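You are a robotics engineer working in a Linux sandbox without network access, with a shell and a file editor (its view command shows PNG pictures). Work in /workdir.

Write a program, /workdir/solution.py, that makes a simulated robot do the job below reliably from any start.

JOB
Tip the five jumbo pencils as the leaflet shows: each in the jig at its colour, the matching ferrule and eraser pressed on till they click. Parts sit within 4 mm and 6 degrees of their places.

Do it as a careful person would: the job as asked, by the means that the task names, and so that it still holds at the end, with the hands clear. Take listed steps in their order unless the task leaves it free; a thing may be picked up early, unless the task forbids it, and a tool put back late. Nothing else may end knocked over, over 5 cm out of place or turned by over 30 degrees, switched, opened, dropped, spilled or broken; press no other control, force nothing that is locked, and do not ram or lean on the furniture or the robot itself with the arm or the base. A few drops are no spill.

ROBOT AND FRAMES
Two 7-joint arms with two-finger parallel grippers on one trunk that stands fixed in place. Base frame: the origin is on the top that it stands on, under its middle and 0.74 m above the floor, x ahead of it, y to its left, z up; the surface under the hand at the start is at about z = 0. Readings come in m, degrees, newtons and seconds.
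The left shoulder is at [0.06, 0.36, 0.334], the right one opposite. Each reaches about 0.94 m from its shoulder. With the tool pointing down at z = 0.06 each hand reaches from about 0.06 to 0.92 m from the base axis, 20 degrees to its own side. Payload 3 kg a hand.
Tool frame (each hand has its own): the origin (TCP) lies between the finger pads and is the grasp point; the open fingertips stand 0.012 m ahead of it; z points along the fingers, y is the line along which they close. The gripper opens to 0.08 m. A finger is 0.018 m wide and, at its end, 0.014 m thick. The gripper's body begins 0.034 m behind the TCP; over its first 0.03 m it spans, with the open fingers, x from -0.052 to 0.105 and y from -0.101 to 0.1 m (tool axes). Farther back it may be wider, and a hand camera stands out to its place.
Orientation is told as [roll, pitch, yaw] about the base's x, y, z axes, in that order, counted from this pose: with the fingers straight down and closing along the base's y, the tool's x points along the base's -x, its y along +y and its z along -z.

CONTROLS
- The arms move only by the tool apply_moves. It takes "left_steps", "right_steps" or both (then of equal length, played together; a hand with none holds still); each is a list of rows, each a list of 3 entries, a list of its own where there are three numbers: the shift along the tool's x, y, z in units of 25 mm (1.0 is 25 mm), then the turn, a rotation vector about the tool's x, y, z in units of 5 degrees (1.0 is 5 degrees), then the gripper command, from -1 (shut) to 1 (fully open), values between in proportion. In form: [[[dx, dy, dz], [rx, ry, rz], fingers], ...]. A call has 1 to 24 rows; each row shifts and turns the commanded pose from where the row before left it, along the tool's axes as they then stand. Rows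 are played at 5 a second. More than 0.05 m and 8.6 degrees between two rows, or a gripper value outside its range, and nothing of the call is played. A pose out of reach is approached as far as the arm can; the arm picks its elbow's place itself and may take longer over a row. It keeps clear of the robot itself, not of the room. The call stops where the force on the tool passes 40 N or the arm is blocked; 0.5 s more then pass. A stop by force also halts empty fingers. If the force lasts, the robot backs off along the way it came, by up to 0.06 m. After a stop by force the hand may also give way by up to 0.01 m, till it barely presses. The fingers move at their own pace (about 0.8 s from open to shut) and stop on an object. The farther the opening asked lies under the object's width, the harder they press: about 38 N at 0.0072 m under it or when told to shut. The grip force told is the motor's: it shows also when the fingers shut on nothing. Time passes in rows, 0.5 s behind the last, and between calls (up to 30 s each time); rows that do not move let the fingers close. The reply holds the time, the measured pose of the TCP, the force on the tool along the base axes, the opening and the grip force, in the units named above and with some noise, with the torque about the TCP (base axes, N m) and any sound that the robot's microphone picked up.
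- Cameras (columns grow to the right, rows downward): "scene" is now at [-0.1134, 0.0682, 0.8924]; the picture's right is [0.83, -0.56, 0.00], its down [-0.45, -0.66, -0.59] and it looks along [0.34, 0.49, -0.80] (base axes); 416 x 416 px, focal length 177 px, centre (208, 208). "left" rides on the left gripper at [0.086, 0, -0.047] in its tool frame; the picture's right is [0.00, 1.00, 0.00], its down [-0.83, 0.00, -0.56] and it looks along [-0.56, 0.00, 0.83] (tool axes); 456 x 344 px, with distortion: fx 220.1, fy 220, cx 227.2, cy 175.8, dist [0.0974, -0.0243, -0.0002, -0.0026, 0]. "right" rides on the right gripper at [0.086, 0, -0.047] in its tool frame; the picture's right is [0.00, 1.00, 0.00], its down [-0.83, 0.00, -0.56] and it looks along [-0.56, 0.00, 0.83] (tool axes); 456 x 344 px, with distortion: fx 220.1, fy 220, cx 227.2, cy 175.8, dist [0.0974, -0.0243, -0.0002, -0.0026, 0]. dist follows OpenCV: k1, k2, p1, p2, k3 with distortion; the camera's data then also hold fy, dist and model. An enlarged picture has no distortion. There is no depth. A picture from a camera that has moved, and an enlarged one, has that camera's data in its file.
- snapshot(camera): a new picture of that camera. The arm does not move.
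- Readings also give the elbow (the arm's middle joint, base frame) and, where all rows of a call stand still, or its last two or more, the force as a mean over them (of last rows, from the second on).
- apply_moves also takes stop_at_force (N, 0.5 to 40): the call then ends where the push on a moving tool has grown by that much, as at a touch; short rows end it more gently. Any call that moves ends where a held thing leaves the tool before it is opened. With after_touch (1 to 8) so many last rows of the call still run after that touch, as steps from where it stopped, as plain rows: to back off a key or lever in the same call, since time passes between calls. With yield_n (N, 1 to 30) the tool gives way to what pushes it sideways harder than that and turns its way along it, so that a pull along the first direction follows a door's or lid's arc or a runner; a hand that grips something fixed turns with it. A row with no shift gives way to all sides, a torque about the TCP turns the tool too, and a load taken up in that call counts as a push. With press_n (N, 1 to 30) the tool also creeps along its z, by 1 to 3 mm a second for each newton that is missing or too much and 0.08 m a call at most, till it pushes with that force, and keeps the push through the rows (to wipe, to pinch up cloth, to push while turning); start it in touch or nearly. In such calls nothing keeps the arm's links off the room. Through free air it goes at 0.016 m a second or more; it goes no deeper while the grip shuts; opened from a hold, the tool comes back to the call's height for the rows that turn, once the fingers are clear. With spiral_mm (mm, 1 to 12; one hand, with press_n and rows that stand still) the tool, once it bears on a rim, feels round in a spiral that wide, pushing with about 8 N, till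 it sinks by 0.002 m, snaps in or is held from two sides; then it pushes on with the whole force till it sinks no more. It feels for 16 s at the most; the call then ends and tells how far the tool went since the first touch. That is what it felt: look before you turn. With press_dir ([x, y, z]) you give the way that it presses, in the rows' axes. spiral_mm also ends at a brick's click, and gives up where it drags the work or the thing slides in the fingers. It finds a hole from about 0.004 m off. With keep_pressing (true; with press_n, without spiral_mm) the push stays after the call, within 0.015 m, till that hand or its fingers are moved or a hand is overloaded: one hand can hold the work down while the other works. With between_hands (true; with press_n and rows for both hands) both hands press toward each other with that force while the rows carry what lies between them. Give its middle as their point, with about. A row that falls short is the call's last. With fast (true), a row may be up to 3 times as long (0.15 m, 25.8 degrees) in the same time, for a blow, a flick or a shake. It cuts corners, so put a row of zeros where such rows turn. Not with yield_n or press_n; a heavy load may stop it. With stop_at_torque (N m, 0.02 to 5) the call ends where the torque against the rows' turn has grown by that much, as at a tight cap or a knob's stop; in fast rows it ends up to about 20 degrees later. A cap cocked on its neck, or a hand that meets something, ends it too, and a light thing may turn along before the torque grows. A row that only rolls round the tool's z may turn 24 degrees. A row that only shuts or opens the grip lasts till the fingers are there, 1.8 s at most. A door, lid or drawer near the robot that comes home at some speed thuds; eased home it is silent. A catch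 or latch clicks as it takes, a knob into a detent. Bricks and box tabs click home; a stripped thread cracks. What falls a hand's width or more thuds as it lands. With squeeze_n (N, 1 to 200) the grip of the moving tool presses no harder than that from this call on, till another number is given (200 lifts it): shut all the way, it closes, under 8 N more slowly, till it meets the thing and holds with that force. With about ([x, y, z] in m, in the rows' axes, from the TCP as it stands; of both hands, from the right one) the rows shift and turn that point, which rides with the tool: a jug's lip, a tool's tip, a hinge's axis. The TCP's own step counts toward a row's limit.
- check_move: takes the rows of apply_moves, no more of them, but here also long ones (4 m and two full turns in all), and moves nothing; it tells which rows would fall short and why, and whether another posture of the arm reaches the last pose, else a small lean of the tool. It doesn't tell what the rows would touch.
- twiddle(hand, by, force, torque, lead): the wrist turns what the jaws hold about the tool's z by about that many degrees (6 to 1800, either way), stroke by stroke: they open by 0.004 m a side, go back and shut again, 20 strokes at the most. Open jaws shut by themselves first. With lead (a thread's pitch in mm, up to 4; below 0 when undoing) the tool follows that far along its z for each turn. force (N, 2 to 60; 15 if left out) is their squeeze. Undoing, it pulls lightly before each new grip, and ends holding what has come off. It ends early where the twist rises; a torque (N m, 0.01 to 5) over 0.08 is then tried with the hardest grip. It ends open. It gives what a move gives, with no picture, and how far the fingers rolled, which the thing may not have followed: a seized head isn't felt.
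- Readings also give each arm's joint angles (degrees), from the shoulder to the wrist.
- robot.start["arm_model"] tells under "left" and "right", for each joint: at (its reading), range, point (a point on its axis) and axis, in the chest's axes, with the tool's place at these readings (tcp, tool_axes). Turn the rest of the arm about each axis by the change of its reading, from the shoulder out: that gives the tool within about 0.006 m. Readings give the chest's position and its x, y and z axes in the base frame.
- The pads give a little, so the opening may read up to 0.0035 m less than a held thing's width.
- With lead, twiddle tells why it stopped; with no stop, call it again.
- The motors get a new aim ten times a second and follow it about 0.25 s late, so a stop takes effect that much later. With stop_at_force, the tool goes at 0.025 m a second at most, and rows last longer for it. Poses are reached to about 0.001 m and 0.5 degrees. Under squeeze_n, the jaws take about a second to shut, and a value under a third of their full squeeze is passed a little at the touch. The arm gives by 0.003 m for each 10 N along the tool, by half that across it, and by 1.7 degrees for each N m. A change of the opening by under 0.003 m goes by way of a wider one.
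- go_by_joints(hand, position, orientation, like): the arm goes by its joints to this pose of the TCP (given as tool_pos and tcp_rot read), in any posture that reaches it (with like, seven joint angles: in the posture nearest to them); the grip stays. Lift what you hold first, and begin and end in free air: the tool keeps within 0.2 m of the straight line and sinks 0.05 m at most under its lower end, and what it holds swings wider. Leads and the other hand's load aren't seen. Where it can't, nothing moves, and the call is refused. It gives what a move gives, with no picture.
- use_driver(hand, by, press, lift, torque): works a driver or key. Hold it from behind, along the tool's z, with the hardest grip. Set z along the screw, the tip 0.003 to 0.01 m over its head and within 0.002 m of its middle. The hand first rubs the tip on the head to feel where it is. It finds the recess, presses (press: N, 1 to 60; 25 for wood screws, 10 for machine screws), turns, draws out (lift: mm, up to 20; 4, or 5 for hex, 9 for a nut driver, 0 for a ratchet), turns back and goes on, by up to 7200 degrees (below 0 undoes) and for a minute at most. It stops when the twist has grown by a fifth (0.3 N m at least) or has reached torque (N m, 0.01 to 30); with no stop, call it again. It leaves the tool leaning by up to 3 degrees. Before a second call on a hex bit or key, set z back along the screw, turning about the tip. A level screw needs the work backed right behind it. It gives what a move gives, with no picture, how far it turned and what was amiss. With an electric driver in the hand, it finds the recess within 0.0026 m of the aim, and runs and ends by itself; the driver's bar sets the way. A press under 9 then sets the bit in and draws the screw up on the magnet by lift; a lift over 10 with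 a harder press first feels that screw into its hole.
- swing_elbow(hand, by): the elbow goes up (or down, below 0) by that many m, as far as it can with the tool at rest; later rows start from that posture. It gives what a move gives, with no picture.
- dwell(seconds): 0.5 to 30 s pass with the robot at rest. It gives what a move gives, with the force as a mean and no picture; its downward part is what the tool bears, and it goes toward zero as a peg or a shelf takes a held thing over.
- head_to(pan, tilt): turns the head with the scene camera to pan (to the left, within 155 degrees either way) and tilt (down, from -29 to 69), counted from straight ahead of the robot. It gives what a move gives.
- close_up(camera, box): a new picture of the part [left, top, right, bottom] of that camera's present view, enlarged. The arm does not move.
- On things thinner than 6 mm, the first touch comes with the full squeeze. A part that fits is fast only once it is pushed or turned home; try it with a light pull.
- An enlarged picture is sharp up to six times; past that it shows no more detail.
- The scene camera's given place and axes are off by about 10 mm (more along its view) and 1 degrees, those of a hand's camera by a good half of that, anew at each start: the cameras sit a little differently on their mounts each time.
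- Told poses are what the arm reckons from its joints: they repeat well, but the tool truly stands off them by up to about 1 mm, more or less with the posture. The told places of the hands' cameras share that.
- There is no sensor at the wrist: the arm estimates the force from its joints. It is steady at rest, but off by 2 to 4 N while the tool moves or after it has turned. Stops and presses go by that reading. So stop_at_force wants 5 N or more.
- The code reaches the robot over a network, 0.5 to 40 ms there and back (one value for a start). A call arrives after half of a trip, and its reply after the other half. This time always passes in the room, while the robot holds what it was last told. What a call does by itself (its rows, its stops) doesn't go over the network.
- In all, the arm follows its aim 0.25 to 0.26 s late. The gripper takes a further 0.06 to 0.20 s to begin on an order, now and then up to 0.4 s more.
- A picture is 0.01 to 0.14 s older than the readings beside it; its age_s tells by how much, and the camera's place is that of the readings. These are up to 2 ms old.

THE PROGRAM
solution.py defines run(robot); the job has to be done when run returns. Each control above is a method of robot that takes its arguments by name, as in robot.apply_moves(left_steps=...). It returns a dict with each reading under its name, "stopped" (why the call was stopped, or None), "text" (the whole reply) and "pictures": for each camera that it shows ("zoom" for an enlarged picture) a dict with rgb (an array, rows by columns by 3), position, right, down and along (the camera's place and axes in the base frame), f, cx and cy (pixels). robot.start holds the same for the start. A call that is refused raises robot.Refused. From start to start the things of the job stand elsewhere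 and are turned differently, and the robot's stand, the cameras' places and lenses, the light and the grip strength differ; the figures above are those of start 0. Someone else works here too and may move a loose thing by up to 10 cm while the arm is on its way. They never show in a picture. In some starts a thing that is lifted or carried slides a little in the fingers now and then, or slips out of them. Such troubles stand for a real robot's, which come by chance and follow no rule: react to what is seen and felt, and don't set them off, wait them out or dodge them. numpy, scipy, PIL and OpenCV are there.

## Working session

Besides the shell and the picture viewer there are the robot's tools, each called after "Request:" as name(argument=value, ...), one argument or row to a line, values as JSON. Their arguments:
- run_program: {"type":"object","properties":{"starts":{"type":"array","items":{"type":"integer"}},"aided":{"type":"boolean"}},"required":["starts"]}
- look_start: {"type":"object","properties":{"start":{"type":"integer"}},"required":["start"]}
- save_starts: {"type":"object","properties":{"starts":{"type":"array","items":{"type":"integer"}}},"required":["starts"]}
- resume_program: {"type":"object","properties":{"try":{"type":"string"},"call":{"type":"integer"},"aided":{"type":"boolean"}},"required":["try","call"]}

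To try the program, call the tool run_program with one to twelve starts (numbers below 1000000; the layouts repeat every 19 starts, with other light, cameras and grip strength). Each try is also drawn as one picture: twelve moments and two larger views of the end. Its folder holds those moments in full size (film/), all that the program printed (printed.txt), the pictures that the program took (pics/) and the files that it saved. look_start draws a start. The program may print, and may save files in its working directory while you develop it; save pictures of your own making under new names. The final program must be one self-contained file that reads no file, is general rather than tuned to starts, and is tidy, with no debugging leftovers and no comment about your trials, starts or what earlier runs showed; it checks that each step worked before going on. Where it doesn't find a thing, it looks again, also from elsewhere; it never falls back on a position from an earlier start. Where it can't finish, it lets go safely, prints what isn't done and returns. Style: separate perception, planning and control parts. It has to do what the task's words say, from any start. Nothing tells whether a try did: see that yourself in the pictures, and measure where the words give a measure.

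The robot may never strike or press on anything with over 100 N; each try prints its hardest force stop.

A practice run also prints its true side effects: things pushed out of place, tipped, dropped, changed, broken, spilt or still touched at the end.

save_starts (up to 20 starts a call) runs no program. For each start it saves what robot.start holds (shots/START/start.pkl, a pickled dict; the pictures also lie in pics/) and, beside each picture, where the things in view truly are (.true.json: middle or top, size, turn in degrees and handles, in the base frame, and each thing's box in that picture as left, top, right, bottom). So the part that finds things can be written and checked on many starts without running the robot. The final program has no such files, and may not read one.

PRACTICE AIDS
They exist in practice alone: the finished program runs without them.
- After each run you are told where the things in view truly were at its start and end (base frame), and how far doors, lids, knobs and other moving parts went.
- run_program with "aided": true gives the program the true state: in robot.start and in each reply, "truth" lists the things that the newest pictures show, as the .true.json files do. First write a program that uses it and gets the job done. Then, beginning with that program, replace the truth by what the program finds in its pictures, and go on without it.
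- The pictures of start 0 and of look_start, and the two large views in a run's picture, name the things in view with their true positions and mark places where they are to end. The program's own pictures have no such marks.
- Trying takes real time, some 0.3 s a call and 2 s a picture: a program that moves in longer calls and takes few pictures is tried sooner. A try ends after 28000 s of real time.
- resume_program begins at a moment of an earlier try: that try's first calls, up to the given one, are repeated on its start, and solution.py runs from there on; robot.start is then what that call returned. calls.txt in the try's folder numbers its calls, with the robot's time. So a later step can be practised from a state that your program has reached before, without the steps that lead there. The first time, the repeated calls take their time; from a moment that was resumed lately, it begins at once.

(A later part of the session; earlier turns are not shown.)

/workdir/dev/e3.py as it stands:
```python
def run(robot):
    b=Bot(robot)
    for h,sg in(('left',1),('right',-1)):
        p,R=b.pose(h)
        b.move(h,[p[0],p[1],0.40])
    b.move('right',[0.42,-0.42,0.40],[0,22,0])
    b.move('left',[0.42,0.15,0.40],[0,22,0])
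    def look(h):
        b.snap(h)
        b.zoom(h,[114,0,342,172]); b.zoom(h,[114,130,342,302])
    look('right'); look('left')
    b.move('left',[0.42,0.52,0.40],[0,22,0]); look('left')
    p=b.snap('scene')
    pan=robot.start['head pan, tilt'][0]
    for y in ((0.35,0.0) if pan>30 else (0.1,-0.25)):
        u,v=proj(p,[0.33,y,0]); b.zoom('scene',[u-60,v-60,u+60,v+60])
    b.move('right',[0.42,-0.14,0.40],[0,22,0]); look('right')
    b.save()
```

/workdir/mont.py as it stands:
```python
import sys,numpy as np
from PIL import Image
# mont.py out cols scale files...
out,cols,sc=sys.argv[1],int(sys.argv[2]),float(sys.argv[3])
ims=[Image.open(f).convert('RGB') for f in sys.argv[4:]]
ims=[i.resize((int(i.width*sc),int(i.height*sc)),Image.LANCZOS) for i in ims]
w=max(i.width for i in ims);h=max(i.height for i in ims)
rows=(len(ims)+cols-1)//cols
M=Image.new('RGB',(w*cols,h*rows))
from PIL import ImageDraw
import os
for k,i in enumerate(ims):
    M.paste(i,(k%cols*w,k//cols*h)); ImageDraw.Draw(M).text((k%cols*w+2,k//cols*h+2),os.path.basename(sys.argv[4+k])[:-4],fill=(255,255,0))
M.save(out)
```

```bash
cd /workdir && cat dev/base.py dev/t1.py dev/jig1.py dev/lay.py; cat dev/e6.py
```

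```text
import numpy as np, pickle, time, cv2
from scipy.spatial.transform import Rotation as Rot
R0=np.diag([-1.,1.,-1.])
def rpy2R(r): return Rot.from_euler('xyz',r,degrees=True).as_matrix()@R0
def R2rpy(R): return Rot.from_matrix(R@R0).as_euler('xyz',degrees=True)
class Bot:
    def __init__(s,robot):
        s.r=robot; s.st=dict(robot.start); s.grip={h:(1.0 if robot.start[h+'_gripper_force']<2 else -1.0) for h in('left','right')}; s.log=[]
    def up(s,rep):
        s.st.update(rep); return rep
    def pose(s,h): return np.array(s.st[h+'_tool_pos']),rpy2R(s.st[h+'_tcp_rot'])
    def rows(s,p0,Ra,p1,Rb,g,step=0.04,turn=8):
        rv=Rot.from_matrix(Ra.T@Rb).as_rotvec()
        n=max(1,int(np.ceil(np.linalg.norm(p1-p0)/step)),int(np.ceil(np.degrees(np.linalg.norm(rv))/turn)))
        out=[]
        for i in range(n):
            R=Ra@Rot.from_rotvec(rv*i/n).as_matrix()
            out.append([(R.T@(p1-p0)/n/0.025).tolist(),(np.degrees(rv)/n/5).tolist(),g])
        return out
    def move(s,h,p=None,R=None,g=None,step=0.04,turn=8,hold=0,**kw):
        p0,Ra=s.pose(h)
        if g is not None: s.grip[h]=g
        p=p0 if p is None else np.array(p,float); R=Ra if R is None else (rpy2R(R) if np.ndim(R)==1 else R)
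        rows=s.rows(p0,Ra,p,R,s.grip[h],step,turn)+[[[0,0,0],[0,0,0],s.grip[h]]]*hold
        for i in range(0,len(rows),24):
            rep=s.up(s.r.apply_moves(**{h+'_steps':rows[i:i+24]},**kw))
            if rep['stopped']: print('STOP',rep['stopped']); break
        return rep
    def zoom(s,cam,box,tag=''):
        rep=s.r.close_up(camera=cam,box=[float(b) for b in box]); p=rep['pictures']['zoom']
        s.log.append(dict(cam=cam,tag=tag,pic=p,truth=rep.get('truth'),st={k:v for k,v in s.st.items() if k not in('pictures','truth')})); return p
    def snap(s,cam,tag=''):
        rep=s.r.snapshot(camera=cam); p=rep['pictures'][cam]
        s.log.append(dict(cam=cam,tag=tag,pic=p,truth=rep.get('truth'),st={k:v for k,v in s.st.items() if k not in('pictures','truth')})); return p
    def save(s):
        pickle.dump([dict(l,pic=dict(l['pic'])) for l in s.log],open('log.pkl','wb'))
def proj(p,X):
    d=np.asarray(X)-p['position']; z=d@p['along']
    return np.stack([p['cx']+p['f']*(d@p['right'])/z,p['cy']+p['f']*(d@p['down'])/z],-1)
def zat(b,h,X,half,tag=''):
    p,R=b.pose(h)
    c=dict(position=p+R@[0.086,0,-0.047],right=R@[0,1,0],down=R@[-0.828,0,-0.561],along=R@[-0.561,0,0.828],f=220,cx=227,cy=176)
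    u,v=proj(c,X); u=np.clip(u,half,456-half); v=np.clip(v,half*.755,344-half*.755); return b.zoom(h,[u-half,v-half*.754,u+half,v+half*.754],tag)
exec(open('src/1_model.py').read())
import pickle,sys,time
sys.path.insert(0,'dev')
from lay import projd
st=pickle.load(open('shots/1/start.pkl','rb'))
M={h:ArmModel(st['arm_model'][h],st['chest position']) for h in('left','right')}
log=pickle.load(open('runs/009_start1/log.pkl','rb'))
for l in log[:12:3]+log[-2:]:
  for h in M:
    q=np.array(l['st'][h+'_joint angles']); T=M[h].tool(q); R=Rotation.from_euler('xyz',l['st'][h+'_tcp_rot'],degrees=True).as_matrix()@TOOL_DOWN
    t=time.time();Q=M[h].postures(T);t=time.time()-t
    print(h,np.round(T.p-l['st'][h+'_tool_pos'],4),round(np.degrees(Rotation.from_matrix(R.T@T.R).magnitude()),2),len(Q),np.abs(Q-q).max(1).min().round(1),max(np.abs(M[h].tool(x).p-T.p).max() for x in Q).round(6),round(t,4))
print([np.round(pickle.load(open(f'shots/{s}/start.pkl','rb'))['pictures']['scene']['position'],3).tolist() for s in range(19)])
outs=[]
l5=pickle.load(open('runs/005_start1/log.pkl','rb'))
for l in (log[-3],log[-2],log[-1],l5[0],l5[1],l5[2]):
    p=l['pic']; im=cv2.resize((255*(p['rgb']/255.)**0.55).astype(np.uint8),None,fx=1.4,fy=1.4)
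    G=np.random.rand(400000,3)*[.3,.2,.6]-[.15,.1,0]
    d=np.min([s.distance(G) for s in mast_solids(st['pictures']['scene']['position'],1.5)],0)
    pts=[G[abs(d)<0.001]] if l is not l5[0] else []
    def vis(P): return ((P-p['position'])@p['along'])/np.linalg.norm(P-p['position'],axis=-1)>0.6
    for h in M:
        q=np.array(l['st'][h+'_joint angles'])
        for c,r in zip(*M[h].balls(q)):
            if vis(c): cv2.circle(im,tuple((projd(p,c)*1.4).astype(int).tolist()),int(1.4*r*p['f']/((c-p['position'])@p['along'])),(0,255,0))
        if h!=l['cam']: pts.append(M[h].tool(q).apply(hand_points(l['st'][h+'_opening'])[0]))
    for P in pts:
        for u,v in projd(p,P[vis(P)])*1.4: cv2.circle(im,(int(u),int(v)),0,(255,0,0))
    outs.append(im)
cv2.imwrite('pics/m.png',np.vstack([np.hstack(outs[:3]),np.hstack(outs[3:])])[...,::-1])
exec(open('dev/base.py').read())
from scipy.optimize import least_squares
log=[l for l in pickle.load(open('runs/009_start1/log.pkl','rb')) if l['tag']=='cal' and 'dist' not in l['pic']]
g=np.array([1.05,1,0.95])
HUE=[2,45,135,220,280]
def ray(p,uv): return p['along']+np.outer((uv[:,0]+.5-p['cx'])/p['f'],p['right'])+np.outer((uv[:,1]+.5-p['cy'])/p['f'],p['down'])
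def ortho(p,c,hx,hy,s,z):
    X,Y=np.meshgrid(np.arange(-hx,hx,s)+c[0],np.arange(-hy,hy,s)+c[1],indexing='ij')
    uv=(proj(p,np.stack([X,Y,0*X+z],-1))-.5).astype(np.float32)
    return cv2.remap(p['rgb'],uv[...,0],uv[...,1],cv2.INTER_CUBIC),X,Y
obs=[]
for i,l in enumerate(log):
    p=l['pic']; R=rpy2R(l['st']['left_tcp_rot']); print(np.round(R.T@(p['position']-l['st']['left_tool_pos']),4),np.round(R.T@p['right'],4),np.round(R.T@p['along'],4),p['f'],p['cx'],p['cy'])
    im,X,Y=ortho(p,[0.31,0.02],0.06,0.14,0.0002,0.04)
    hsv=cv2.cvtColor((im/g/255).astype(np.float32),cv2.COLOR_RGB2HSV)
    for k,hh in enumerate(HUE):
        m=((abs((hsv[...,0]-hh+180)%360-180)<22)&(hsv[...,1]>0.4)).astype(np.uint8)
        for c in cv2.findContours(m,cv2.RETR_EXTERNAL,cv2.CHAIN_APPROX_NONE)[0]:
            (u,v),(w,h),a=r=cv2.minAreaRect(c)
            if 120<max(w,h)<160 and 50<min(w,h)<75 and cv2.contourArea(c)>0.9*w*h:
                M=cv2.moments(c); u,v=M['m10']/M['m00'],M['m01']/M['m00']
                P=np.array([X[0,0]+v*.0002,Y[0,0]+u*.0002,0.04]); 
                cs=proj(p,P+np.array([[a,b,0] for a in(-.008,.008) for b in(-.016,.016)]))
                if cs.min()>0 and (cs<[456,344]).all(): obs.append((i,k,proj(p,P)))
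def cam(i,x):
    p=log[i]['pic']; C=np.stack([p['right'],p['down'],p['along']],1); C2=C@Rot.from_rotvec(x[3:6]).as_matrix()
    return dict(p,position=p['position']+C@x[:3],right=C2[:,0],down=C2[:,1],along=C2[:,2])
def pt(k,x): return np.array([x[6]-np.sin(x[9])*(2-k)*x[10],x[7]+(2-k)*x[10],x[8]])
def res(x): return np.concatenate([(proj(cam(i,x),pt(k,x))-uv)/log[i]['pic']['f']*np.linalg.norm(pt(k,x)-log[i]['pic']['position'])*1000 for i,k,uv in obs])
r=least_squares(res,[0]*6+[0.3,0.02,0.04,0,0.045],loss='soft_l1',f_scale=0.3); x=r.x
print(np.round(x,5)); print([(i,k,*np.round(e,2).tolist()) for (i,k,_),e in zip(obs,r.fun.reshape(-1,2)) if k==2])
outs=[]
for i in (0,4,10,9):
    im,X,Y=ortho(cam(i,x),[x[6]+0.015,x[7]+0.06],0.035,0.09,0.0002,x[8]); im=im.copy()
    for a in range(-20,50,5): v=int((a+20)*5); cv2.line(im,(0,v),(12,v),(0,255,255)); cv2.putText(im,str(a),(14,v+4),0,0.35,(255,255,0))
    for a in range(-30,150,5): u=int((a+30)*5); cv2.line(im,(u,0),(u,12),(0,255,255)); cv2.putText(im,str(a),(u-6,24),0,0.3,(255,255,0))
    outs.append(im)
cv2.imwrite('pics/m.png',np.vstack([np.hstack(outs[:2]),np.hstack(outs[2:])])[...,::-1])
import pickle,glob,numpy as np,cv2,json
from PIL import Image
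def projd(p,X):
    d=np.asarray(X)-p['position']; z=d@p['along']; x=(d@p['right'])/z; y=(d@p['down'])/z
    if 'dist' in p:
        k1,k2,p1,p2,_=p['dist']; r=x*x+y*y; r=np.minimum(r,2.2); s=1+k1*r+k2*r*r
        x,y=x*s+2*p1*x*y+p2*(r+2*x*x),y*s+p1*(r+2*y*y)+2*p2*x*y
    return np.stack([p['cx']+p['f']*x,p['cy']+p.get('fy',p['f'])*y],-1)
if __name__=='__main__':
  L={};ims=[]
  for s in range(19):
    log=pickle.load(open(glob.glob(f'runs/00[67]_start{s}/log.pkl')[0],'rb'))
    T={}
    for l in log:
        tr=l['truth']; tr=tr['things'] if isinstance(tr,dict) else tr
        for t in tr: T[(t['name'],tuple(t['centre']))]={k:v for k,v in t.items() if k!='box'}
    for t in json.load(open(f'shots/{s}/pics/000_scene.true.json'))['things']: T[(t['name'],tuple(t['centre']))]={k:v for k,v in t.items() if k!='box'}
    L[s]=list(T.values())
    names=[t['name'] for t in L[s]]
    print(s,names.count('ferrule'),names.count('eraser plug'),[(t['name'],t['centre'],t['tilt']) for t in L[s] if t['tilt']], log[0]['pic']['f'],log[3]['pic']['f'])
    X,Y=np.meshgrid(np.arange(0.70,0.05,-0.0025),np.arange(0.8,-0.7,-0.0025),indexing='ij')
    P=np.stack([X,Y,0*X],-1); out=np.zeros(X.shape+(3,),np.uint8); best=np.full(X.shape,9.)
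    for l in log:
        p=l['pic']
        if l['cam']=='scene' or 'dist' not in p: continue
        uv=projd(p,P).astype(np.float32); im=cv2.remap(p['rgb'],uv[...,0],uv[...,1],1)
        d=abs(Y-p['position'][1]); m=d<best; out[m]=im[m]; best[m]=d[m]
    for t in L[s]:
        if t['name'] in('ferrule','eraser plug'):
            cv2.circle(out,(int((0.8-t['centre'][1])/0.0025),int((0.7-t['centre'][0])/0.0025)),9,(255,0,0) if t['tilt'] else (255,255,255) if t['name']=='ferrule' else (0,255,255),1)
    cv2.putText(out,str(s),(2,15),0,0.6,(255,255,0))
    ims.append(out)
  ims+=[out*0]*2
  pickle.dump(L,open('dev/layouts.pkl','wb'))
  print({t['name']:t['size'] for s in L for t in L[s]})
  Image.fromarray(np.vstack([np.hstack(ims[i*3:i*3+3]) for i in range(7)])).save('pics/m.png')
def run(robot):
    b=Bot(robot); h='left'; f=open('o.txt','w')
    base=set(robot.start)
    def say(tag,near=None):
        s=b.last if hasattr(b,'last') else b.st
        extra=[l for l in s['text'].split('\n') if l.split(':')[0] not in base and 'joints allow' not in l]
        print(tag,s['time'],s[h+'_tool_pos'],s[h+'_tcp_rot'],'F',s[h+'_force'],s[h+'_opening'],s[h+'_gripper_force'],s['stopped'],extra,file=f,flush=True)
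    def look(X,half=40):
        zat(b,h,X,half); tr=b.log[-1]['truth']; tr=tr['things'] if isinstance(tr,dict) else tr
        print('   ',[(t['name'],t['centre'],t['tilt'],t['foot_top_z']) for t in tr if np.hypot(*(np.array(t['centre'])-X)[:2])<0.02],file=f,flush=True)
    def fine(p):
        b.move(h,p,[0,0,0],hold=1)
        for _ in range(2):
            if abs(b.pose(h)[0]-p).max()>0.00055: b.move(h,p,[0,0,0],hold=1)
    def press(n,rows=10,**kw): b.up(robot.apply_moves(left_steps=[[[0,0,0],[0,0,0],b.grip[h]]]*rows,press_n=n,**kw)); say('press%d'%n)
    H=np.array([0.3048,-0.0763,0]); Z=np.array([0,0,1.])
    b.move('right',[0.3,-0.65,0.4]); b.move(h,[0.338,0.243,0.35],g=-0.3); fine([0.337,0.243,0.17]); fine([0.337,0.243,0.125])
    b.move(h,g=-1,hold=3); say('grip'); b.move(h,[0.337,0.243,0.29],step=0.015); say('lift'); b.snap(h)
    b.move(h,H+0.29*Z); fine(H+0.158*Z); look(H+0.036*Z)
    b.move(h,H+0.11*Z,step=0.004,stop_at_force=8); say('down'); press(10); look(H+0.036*Z)
    b.move(h,g=-0.3,hold=3); say('open'); b.move(h,H+0.18*Z); look(H+0.14*Z,30)
    for name,P,zt,zh in(('ferrule',[0.346,-0.183,0],0.026+0.002,0.166),('eraser',[0.329,-0.322,0],0.021+0.002,0.178)):
        P=np.array(P)
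        b.move(h,H+0.22*Z); b.move(h,P+0.22*Z); fine(P+0.06*Z) ; fine(P+zt*Z); look(P+(zt-.01)*Z)
        b.move(h,g=-1,hold=3); say('grip '+name); b.move(h,P+0.21*Z); b.move(h,H+0.21*Z); fine(H+zh*Z); say('hover'); look(H+(zh-0.02)*Z,45)
        for n in (3,6,10,15,20,25,30): press(n,8)
        look(H+(zh-0.03)*Z,45)
        b.move(h,g=-0.3,hold=3); say('open'); b.move(h,H+0.19*Z); look(H+0.15*Z,35)
    b.save()
```

```bash
cd /workdir && sed -i 's/    outs.append(im)/    outs.append(cv2.resize(im,(638,482)))/' dev/t1.py && rm -f pics/m.png && python dev/t1.py | tail -2 && ls -la pics/m.png
```

```text
right [ 0.0001 -0.0004 -0.0004] 0.04 33 22.6 0.0 0.0005
[[-0.113, 0.068, 0.892], [-0.094, 0.002, 0.877], [-0.099, -0.004, 0.873], [-0.095, 0.008, 0.876], [-0.092, -0.01, 0.879], [-0.091, 0.006, 0.879], [-0.096, 0.018, 0.877], [-0.105, 0.05, 0.883], [-0.099, -0.006, 0.873], [-0.096, 0.003, 0.875], [-0.097, 0.002, 0.874], [-0.094, -0.008, 0.877], [-0.096, 0.016, 0.876], [-0.092, -0.013, 0.879], [-0.099, 0.001, 0.873], [-0.093, -0.006, 0.878], [-0.096, -0.009, 0.876], [-0.092, -0.01, 0.879], [-0.089, -0.009, 0.881]]
-rw-r--r-- 1 agent agent 2462021 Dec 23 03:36 pics/m.png
```

View /workdir/pics/m.png

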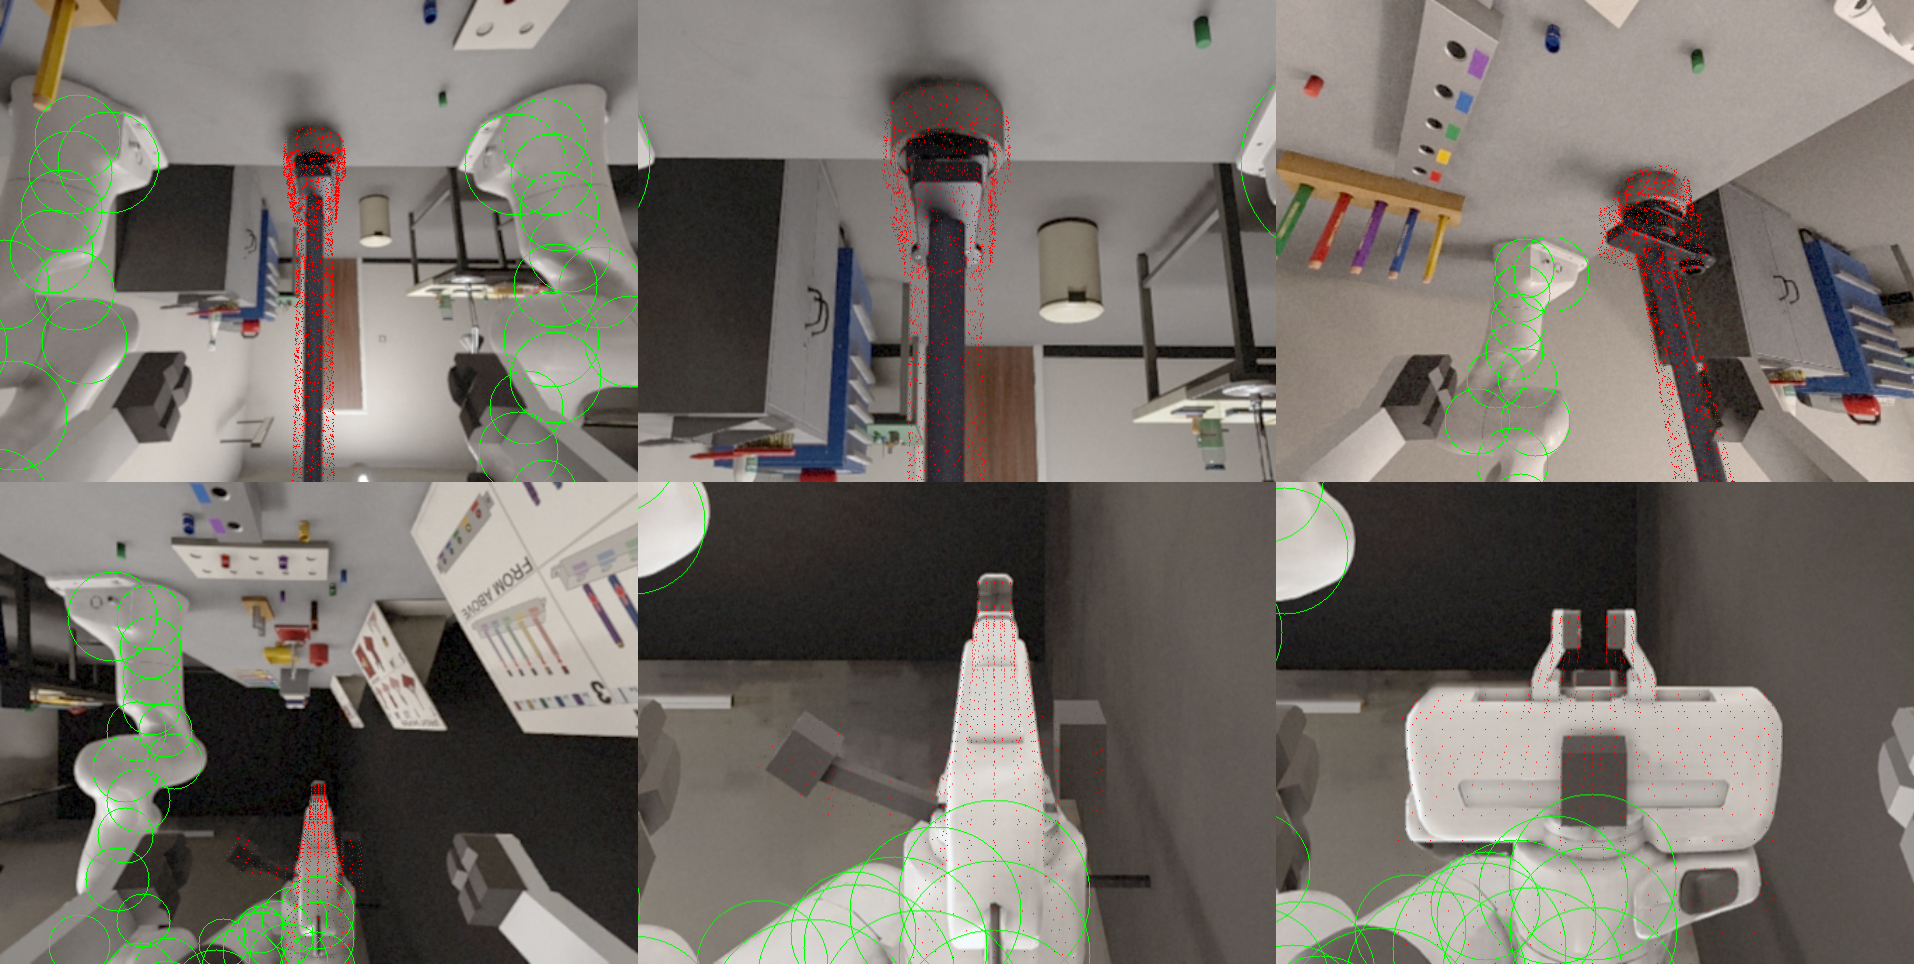

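```bash
cd /workdir && rm -f pics/m.png && python dev/lay.py | tail -1 && ls -la pics/m.png
```

```text
{'jumbo pencil': [0.014, 0.012, 0.138], 'eraser plug': [0.011, 0.011, 0.021], 'ferrule': [0.014, 0.014, 0.018], 'crank': [0.078, 0.023, 0.031], 'bell housing': [0.066, 0.066, 0.068], 'rusty cutter': [0.018, 0.018, 0.042], 'new cutter': [0.018, 0.018, 0.042], 'tip board': [0.09, 0.216, 0.012], 'scrap tray': [0.15, 0.11, 0.03], 'cutter board': [0.11, 0.05, 0.024], 'leaflet': [0.42, 0.193, 0.265], 'jumbo pencil block': [0.06, 0.216, 0.032]}
-rw-r--r-- 1 agent agent 3285207 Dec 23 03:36 pics/m.png
```

View /workdir/pics/m.png

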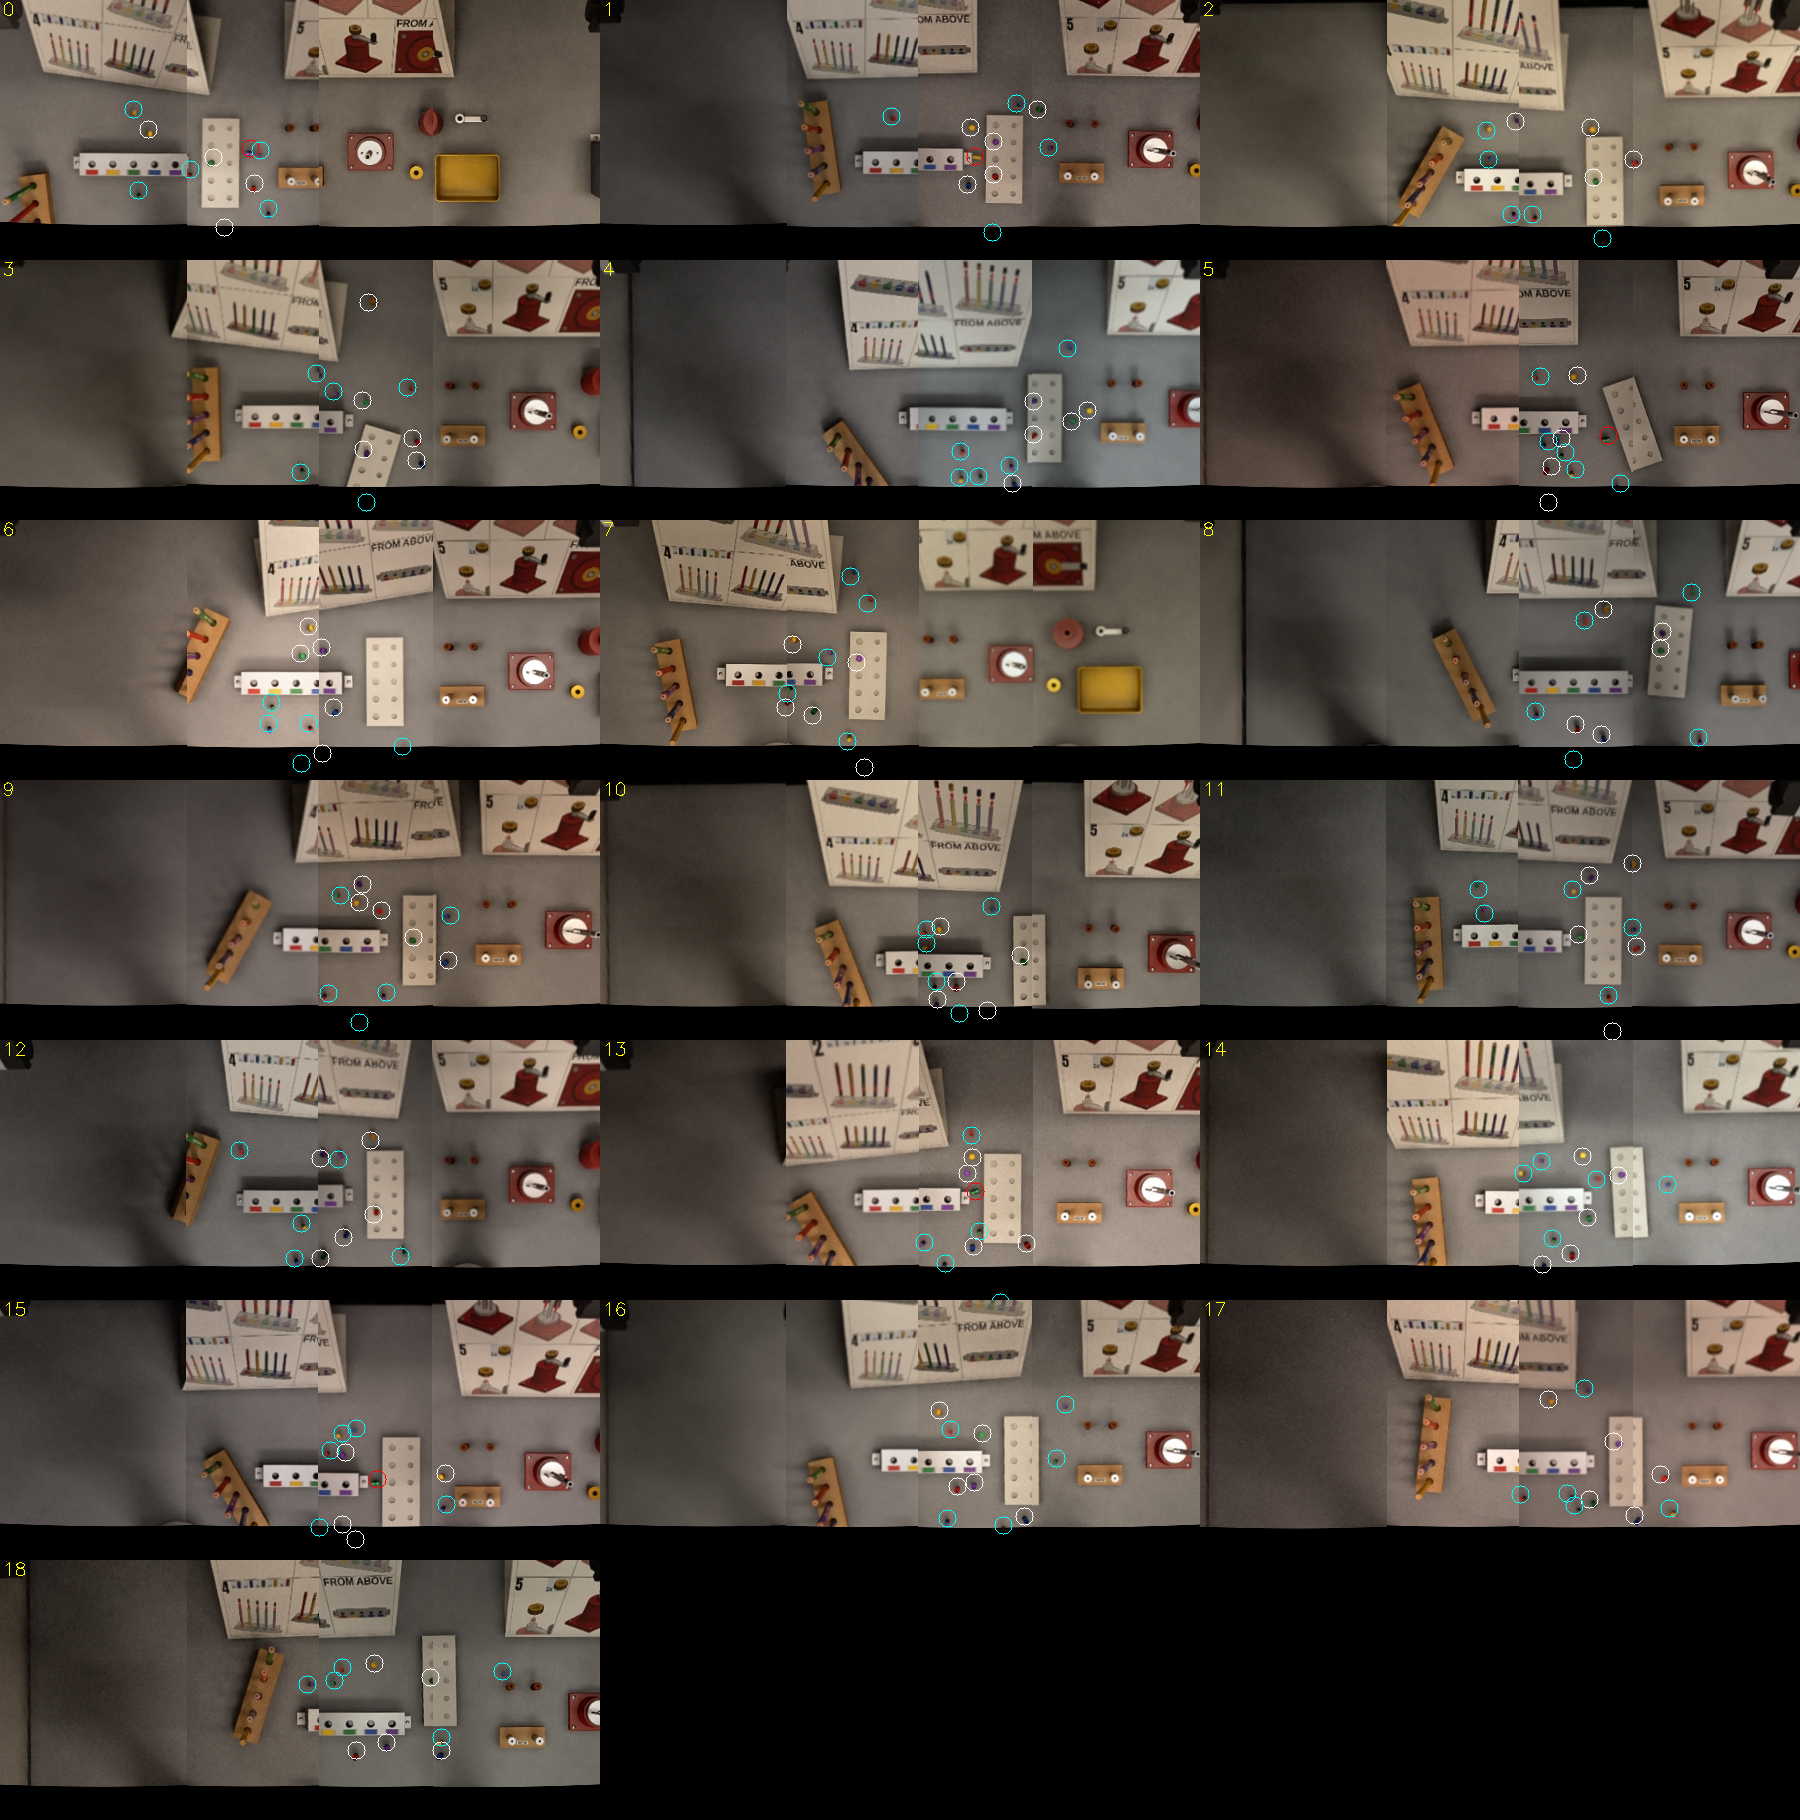

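```bash
cd /workdir && cat > /tmp/a.py <<'E'
exec(open('dev/base.py').read())
log=pickle.load(open('runs/006_start1/log.pkl','rb'))
for l in log:
    p=l['pic']
    if l['cam']=='left': print(l['cam'],p['rgb'].shape,np.round(p['along'],3),np.round(p['right'],3),p['f'],p['cx'],p['cy'],[k for k in p if k not in('rgb','along','right','down','f','cx','cy','position')])
st=pickle.load(open('shots/1/start.pkl','rb'))
print(st['arm_model']['left']['range'],st['arm_model']['right']['range'])
for s in range(19):
    st=pickle.load(open(f'shots/{s}/start.pkl','rb')); print(s,st['left_tool_pos'],st['left_joint angles'],st['right_tool_pos'],st['head pan, tilt'],st['pictures']['left']['rgb'].shape, st['pictures']['left']['f'])
E
python /tmp/a.py; grep -n zoom dev/e3.py dev/e4.py; ls runs/011_start1/pics; cut -c1-200 runs/011_start1/o.txt | sed -n '8,24p'; rm pics/m.png; python mont.py pics/m.png 4 0.9 runs/011_start1/pics/*zoom.png
```

```text
left (344, 456, 3) [ 0.208 -0.002 -0.978] [ 0.002  1.    -0.002] 220.1 227.2 175.8 ['fy', 'dist', 'model', 'age_s']
left (347, 456, 3) [ 0.208 -0.002 -0.978] [ 0.002  1.    -0.002] 450.5 225.5 345.0 ['age_s']
left (347, 456, 3) [ 0.208 -0.002 -0.978] [ 0.002  1.    -0.002] 451.5 225.5 94.2 ['age_s']
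left (344, 456, 3) [ 0.215  0.002 -0.976] [-0.005  1.     0.001] 220.1 227.2 175.8 ['fy', 'dist', 'model', 'age_s']
left (347, 456, 3) [ 0.215  0.002 -0.976] [-0.005  1.     0.001] 450.5 225.5 345.0 ['age_s']
left (347, 456, 3) [ 0.215  0.002 -0.976] [-0.005  1.     0.001] 451.5 225.5 94.2 ['age_s']
[[-164.0, 164.0], [-99.0, 99.0], [-164.0, 164.0], [6.0, 174.0], [-164.0, 164.0], [-33.0, 179.0], [-209.0, 119.0]] [[-164.0, 164.0], [-99.0, 99.0], [-164.0, 164.0], [6.0, 174.0], [-164.0, 164.0], [-33.0, 179.0], [-209.0, 119.0]]
0 [0.069, 0.7796, 0.3362] [-87.6, -22.4, -1.1, 141.4, -0.6, 61.0, -88.6] [0.4856, 0.012, 0.318] [55.6, 53.5] (344, 456, 3) 220.1
1 [0.588, 0.2536, 0.3478] [7.3, -2.2, 4.0, 118.7, 0.2, 63.4, 11.3] [0.4921, -0.2444, 0.2981] [1.5, 65.4] (344, 456, 3) 220.1
2 [0.477, 0.3022, 0.2764] [4.7, -17.8, 3.2, 146.6, 1.2, 51.2, 6.9] [0.5653, -0.0735, 0.333] [-4.1, 68.8] (344, 456, 3) 220.1
3 [0.5207, 0.3348, 0.2672] [-0.7, -9.9, 3.7, 140.1, 0.8, 49.7, 2.5] [0.544, -0.1857, 0.3389] [7.4, 66.2] (344, 456, 3) 220.1
4 [0.4838, -0.0168, 0.2673] [36.8, 7.3, 4.9, 119.3, -0.8, 53.5, 42.1] [0.5305, -0.4217, 0.3061] [-8.2, 63.7] (344, 456, 3) 220.1
5 [0.5573, 0.2468, 0.3496] [6.2, -7.3, 6.4, 124.3, 0.9, 62.9, 12.0] [0.4771, -0.2301, 0.2916] [5.2, 63.8] (344, 456, 3) 220.1
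6 [0.4505, 0.5329, 0.3586] [-21.9, -22.2, -1.8, 137.9, -0.7, 64.2, -23.3] [0.5282, 0.023, 0.2742] [15.9, 65.3] (344, 456, 3) 220.1
7 [0.4312, 0.5154, 0.2701] [-22.5, -20.6, -0.3, 150.2, 0.0, 50.4, -22.7] [0.4787, 0.0774, 0.2719] [42.5, 60.2] (344, 456, 3) 220.1
8 [0.5394, 0.1283, 0.3079] [19.1, -1.1, 6.6, 123.6, 0.1, 57.5, 25.7] [0.4754, -0.3205, 0.2767] [-5.3, 68.8] (344, 456, 3) 220.1
9 [0.5217, 0.2031, 0.2638] [9.8, -5.3, 8.9, 135.6, 1.1, 49.6, 18.0] [0.4506, -0.2558, 0.3264] [2.5, 67.2] (344, 456, 3) 220.1
10 [0.6428, 0.1891, 0.319] [12.4, 10.8, 4.2, 106.5, -0.9, 62.7, 17.0] [0.5534, -0.2998, 0.3243] [2.2, 67.7] (344, 456, 3) 220.1
11 [0.5459, 0.1534, 0.2566] [18.5, 1.9, 4.5, 128.1, -0.2, 50.1, 23.3] [0.5498, -0.3463, 0.3558] [-6.7, 65.1] (344, 456, 3) 220.1
12 [0.4298, 0.5161, 0.2682] [-22.2, -20.6, -0.8, 150.6, -0.3, 49.9, -22.7] [0.5282, 0.0817, 0.2738] [13.7, 65.8] (344, 456, 3) 220.1
13 [0.5269, 0.342, 0.3446] [2.5, -14.3, -0.2, 132.6, -0.1, 61.7, 2.3] [0.6431, -0.2445, 0.2927] [-10.7, 63.8] (344, 456, 3) 220.1
14 [0.6471, 0.2066, 0.329] [9.9, 10.3, 5.0, 105.8, -1.0, 64.0, 15.3] [0.5727, -0.2971, 0.3524] [0.6, 68.8] (344, 456, 3) 220.1
15 [0.5441, 0.3646, 0.2696] [-1.5, -6.3, 1.0, 135.8, 0.2, 50.5, -0.7] [0.5376, -0.1557, 0.2673] [-5.4, 64.8] (344, 456, 3) 220.1
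16 [0.6126, 0.2815, 0.2593] [4.4, 6.4, 3.8, 121.8, -0.5, 51.8, 8.5] [0.4825, -0.2152, 0.2832] [-8.1, 66.3] (344, 456, 3) 220.1
17 [0.5928, 0.3675, 0.2805] [-1.9, 0.8, 1.1, 125.5, 0.0, 53.7, -0.8] [0.5164, -0.169, 0.2937] [-7.9, 63.7] (344, 456, 3) 220.1
18 [0.6177, 0.0444, 0.2773] [24.7, 18.8, 5.4, 101.5, -2.0, 59.8, 30.8] [0.498, -0.4265, 0.3438] [-7.2, 62.1] (344, 456, 3) 220.1
dev/e3.py:10:        b.zoom(h,[114,0,342,172]); b.zoom(h,[114,130,342,302])
dev/e3.py:16:        u,v=proj(p,[0.33,y,0]); b.zoom('scene',[u-60,v-60,u+60,v+60])
dev/e4.py:17:    p=b.snap('scene'); u,v=proj(p,[0.03,0,0]); b.zoom('scene',[u-50,v-50,u+50,v+50]); u,v=proj(p,[0.06,-0.3,0]); b.zoom('scene',[u-50,v-50,u+50,v+50])
dev/e4.py:18:    b.move(h,[0.40,0.0,0.35],[0,-40,-179]); b.snap(h);b.zoom(h,[114,60,342,232])
000_left.json
000_left.png
000_right.json
000_right.png
000_scene.json
000_scene.png
014_left.json
014_left.png
018_zoom.json
018_zoom.png
022_zoom.json
022_zoom.png
026_zoom.json
026_zoom.png
033_zoom.json
033_zoom.png
039_zoom.json
039_zoom.png
049_zoom.json
049_zoom.png
053_zoom.json
053_zoom.png
062_zoom.json
062_zoom.png
068_zoom.json
068_zoom.png
078_zoom.json
078_zoom.png
082_zoom.json
082_zoom.png
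    [('jumbo pencil', [0.305, -0.076, 0.075], 0, [0.006, 0.144])]
    [('ferrule', [0.347, -0.183, 0.017], 0, [0.008, 0.026])]
grip ferrule 36.8 [0.3457, -0.1827, 0.0275] [-0.1, 0.0, -0.2] F [2.5, -2.1, 0.2] 0.0129 32.5 None ['left_mean force: [2.45, -2.25, 0.29]', 'right_mean force: [-0.41, -0.47, -1.41]']
hover 40.7 [0.3053, -0.0765, 0.1655] [-0.1, -0.1, 0.2] F [0.4, -0.8, 0.7] 0.0129 31.9 None []
    [('jumbo pencil', [0.305, -0.076, 0.075], 0, [0.006, 0.144]), ('ferrule', [0.307, -0.077, 0.155], 0, [0.146, 0.164])]
press3 42.9 [0.3054, -0.0768, 0.157] [-0.1, -0.1, 0.2] F [1.0, -0.1, 1.8] 0.0129 32.3 None ['left_mean force: [0.81, -1.18, 0.16]', 'right_mean force: [0.94, -1.76, -0.13]']
press6 45.0 [0.3058, -0.0775, 0.1554] [0.0, -0.1, 0.2] F [-0.4, 0.3, 6.7] 0.0129 31.6 None ['left_mean force: [-0.03, 0.01, 5.01]', 'right_mean force: [0.83, -1.38, -0.2]', 'heard: snap']
press10 47.1 [0.3058, -0.0772, 0.1554] [-0.1, -0.1, 0.2] F [1.2, 0.0, 9.5] 0.0129 32.1 None ['left_mean force: [0.75, -0.25, 9.4]', 'right_mean force: [0.74, -1.45, -0.03]']
press15 49.2 [0.3062, -0.0781, 0.1552] [-0.1, -0.2, 0.1] F [1.3, 1.0, 14.4] 0.0129 31.9 None ['left_mean force: [0.98, 0.91, 14.53]', 'right_mean force: [0.86, -1.68, 0.17]']
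press20 51.3 [0.3057, -0.0785, 0.154] [-0.2, -0.4, 0.1] F [0.8, -1.5, 18.9] 0.0129 31.6 None ['left_mean force: [1.2, -0.44, 19.13]', 'right_mean force: [0.79, -1.61, 0.03]']
press25 53.5 [0.3062, -0.0789, 0.1538] [-0.2, -0.5, 0.1] F [0.7, -0.5, 23.0] 0.0129 32.3 None ['left_mean force: [0.34, -0.79, 24.43]', 'right_mean force: [0.95, -1.7, 0.02]']
press30 55.6 [0.3068, -0.0799, 0.1536] [-0.2, -0.5, 0.1] F [0.4, 0.1, 25.2] 0.0129 32.2 None ['left_mean force: [0.28, 1.07, 29.07]', 'right_mean force: [1.27, -1.75, 0.29]']
    [('jumbo pencil', [0.307, -0.078, 0.075], 2, [0.005, 0.144]), ('ferrule', [0.308, -0.08, 0.145], 1, [0.135, 0.154])]
open 58.1 [0.3066, -0.0798, 0.1541] [0.2, -0.4, 0.0] F [0.0, -1.0, -1.0] 0.0281 0.1 None ['left_mean force: [0.06, -1.07, -0.48]', 'right_mean force: [0.93, -1.61, 0.38]']
    [('jumbo pencil', [0.305, -0.076, 0.075], 0, [0.006, 0.144]), ('ferrule', [0.305, -0.076, 0.145], 0, [0.136, 0.154])]
    [('eraser plug', [0.33, -0.322, 0.011], 0, [0.0, 0.021])]
grip eraser 68.6 [0.3298, -0.3225, 0.0229] [-0.3, 0.0, 0.1] F [0.2, -1.7, 0.2] 0.0095 32.3 None ['left_mean force: [0.2, -1.57, 0.24]', 'right_mean force: [-0.09, -1.45, -0.23]']
```

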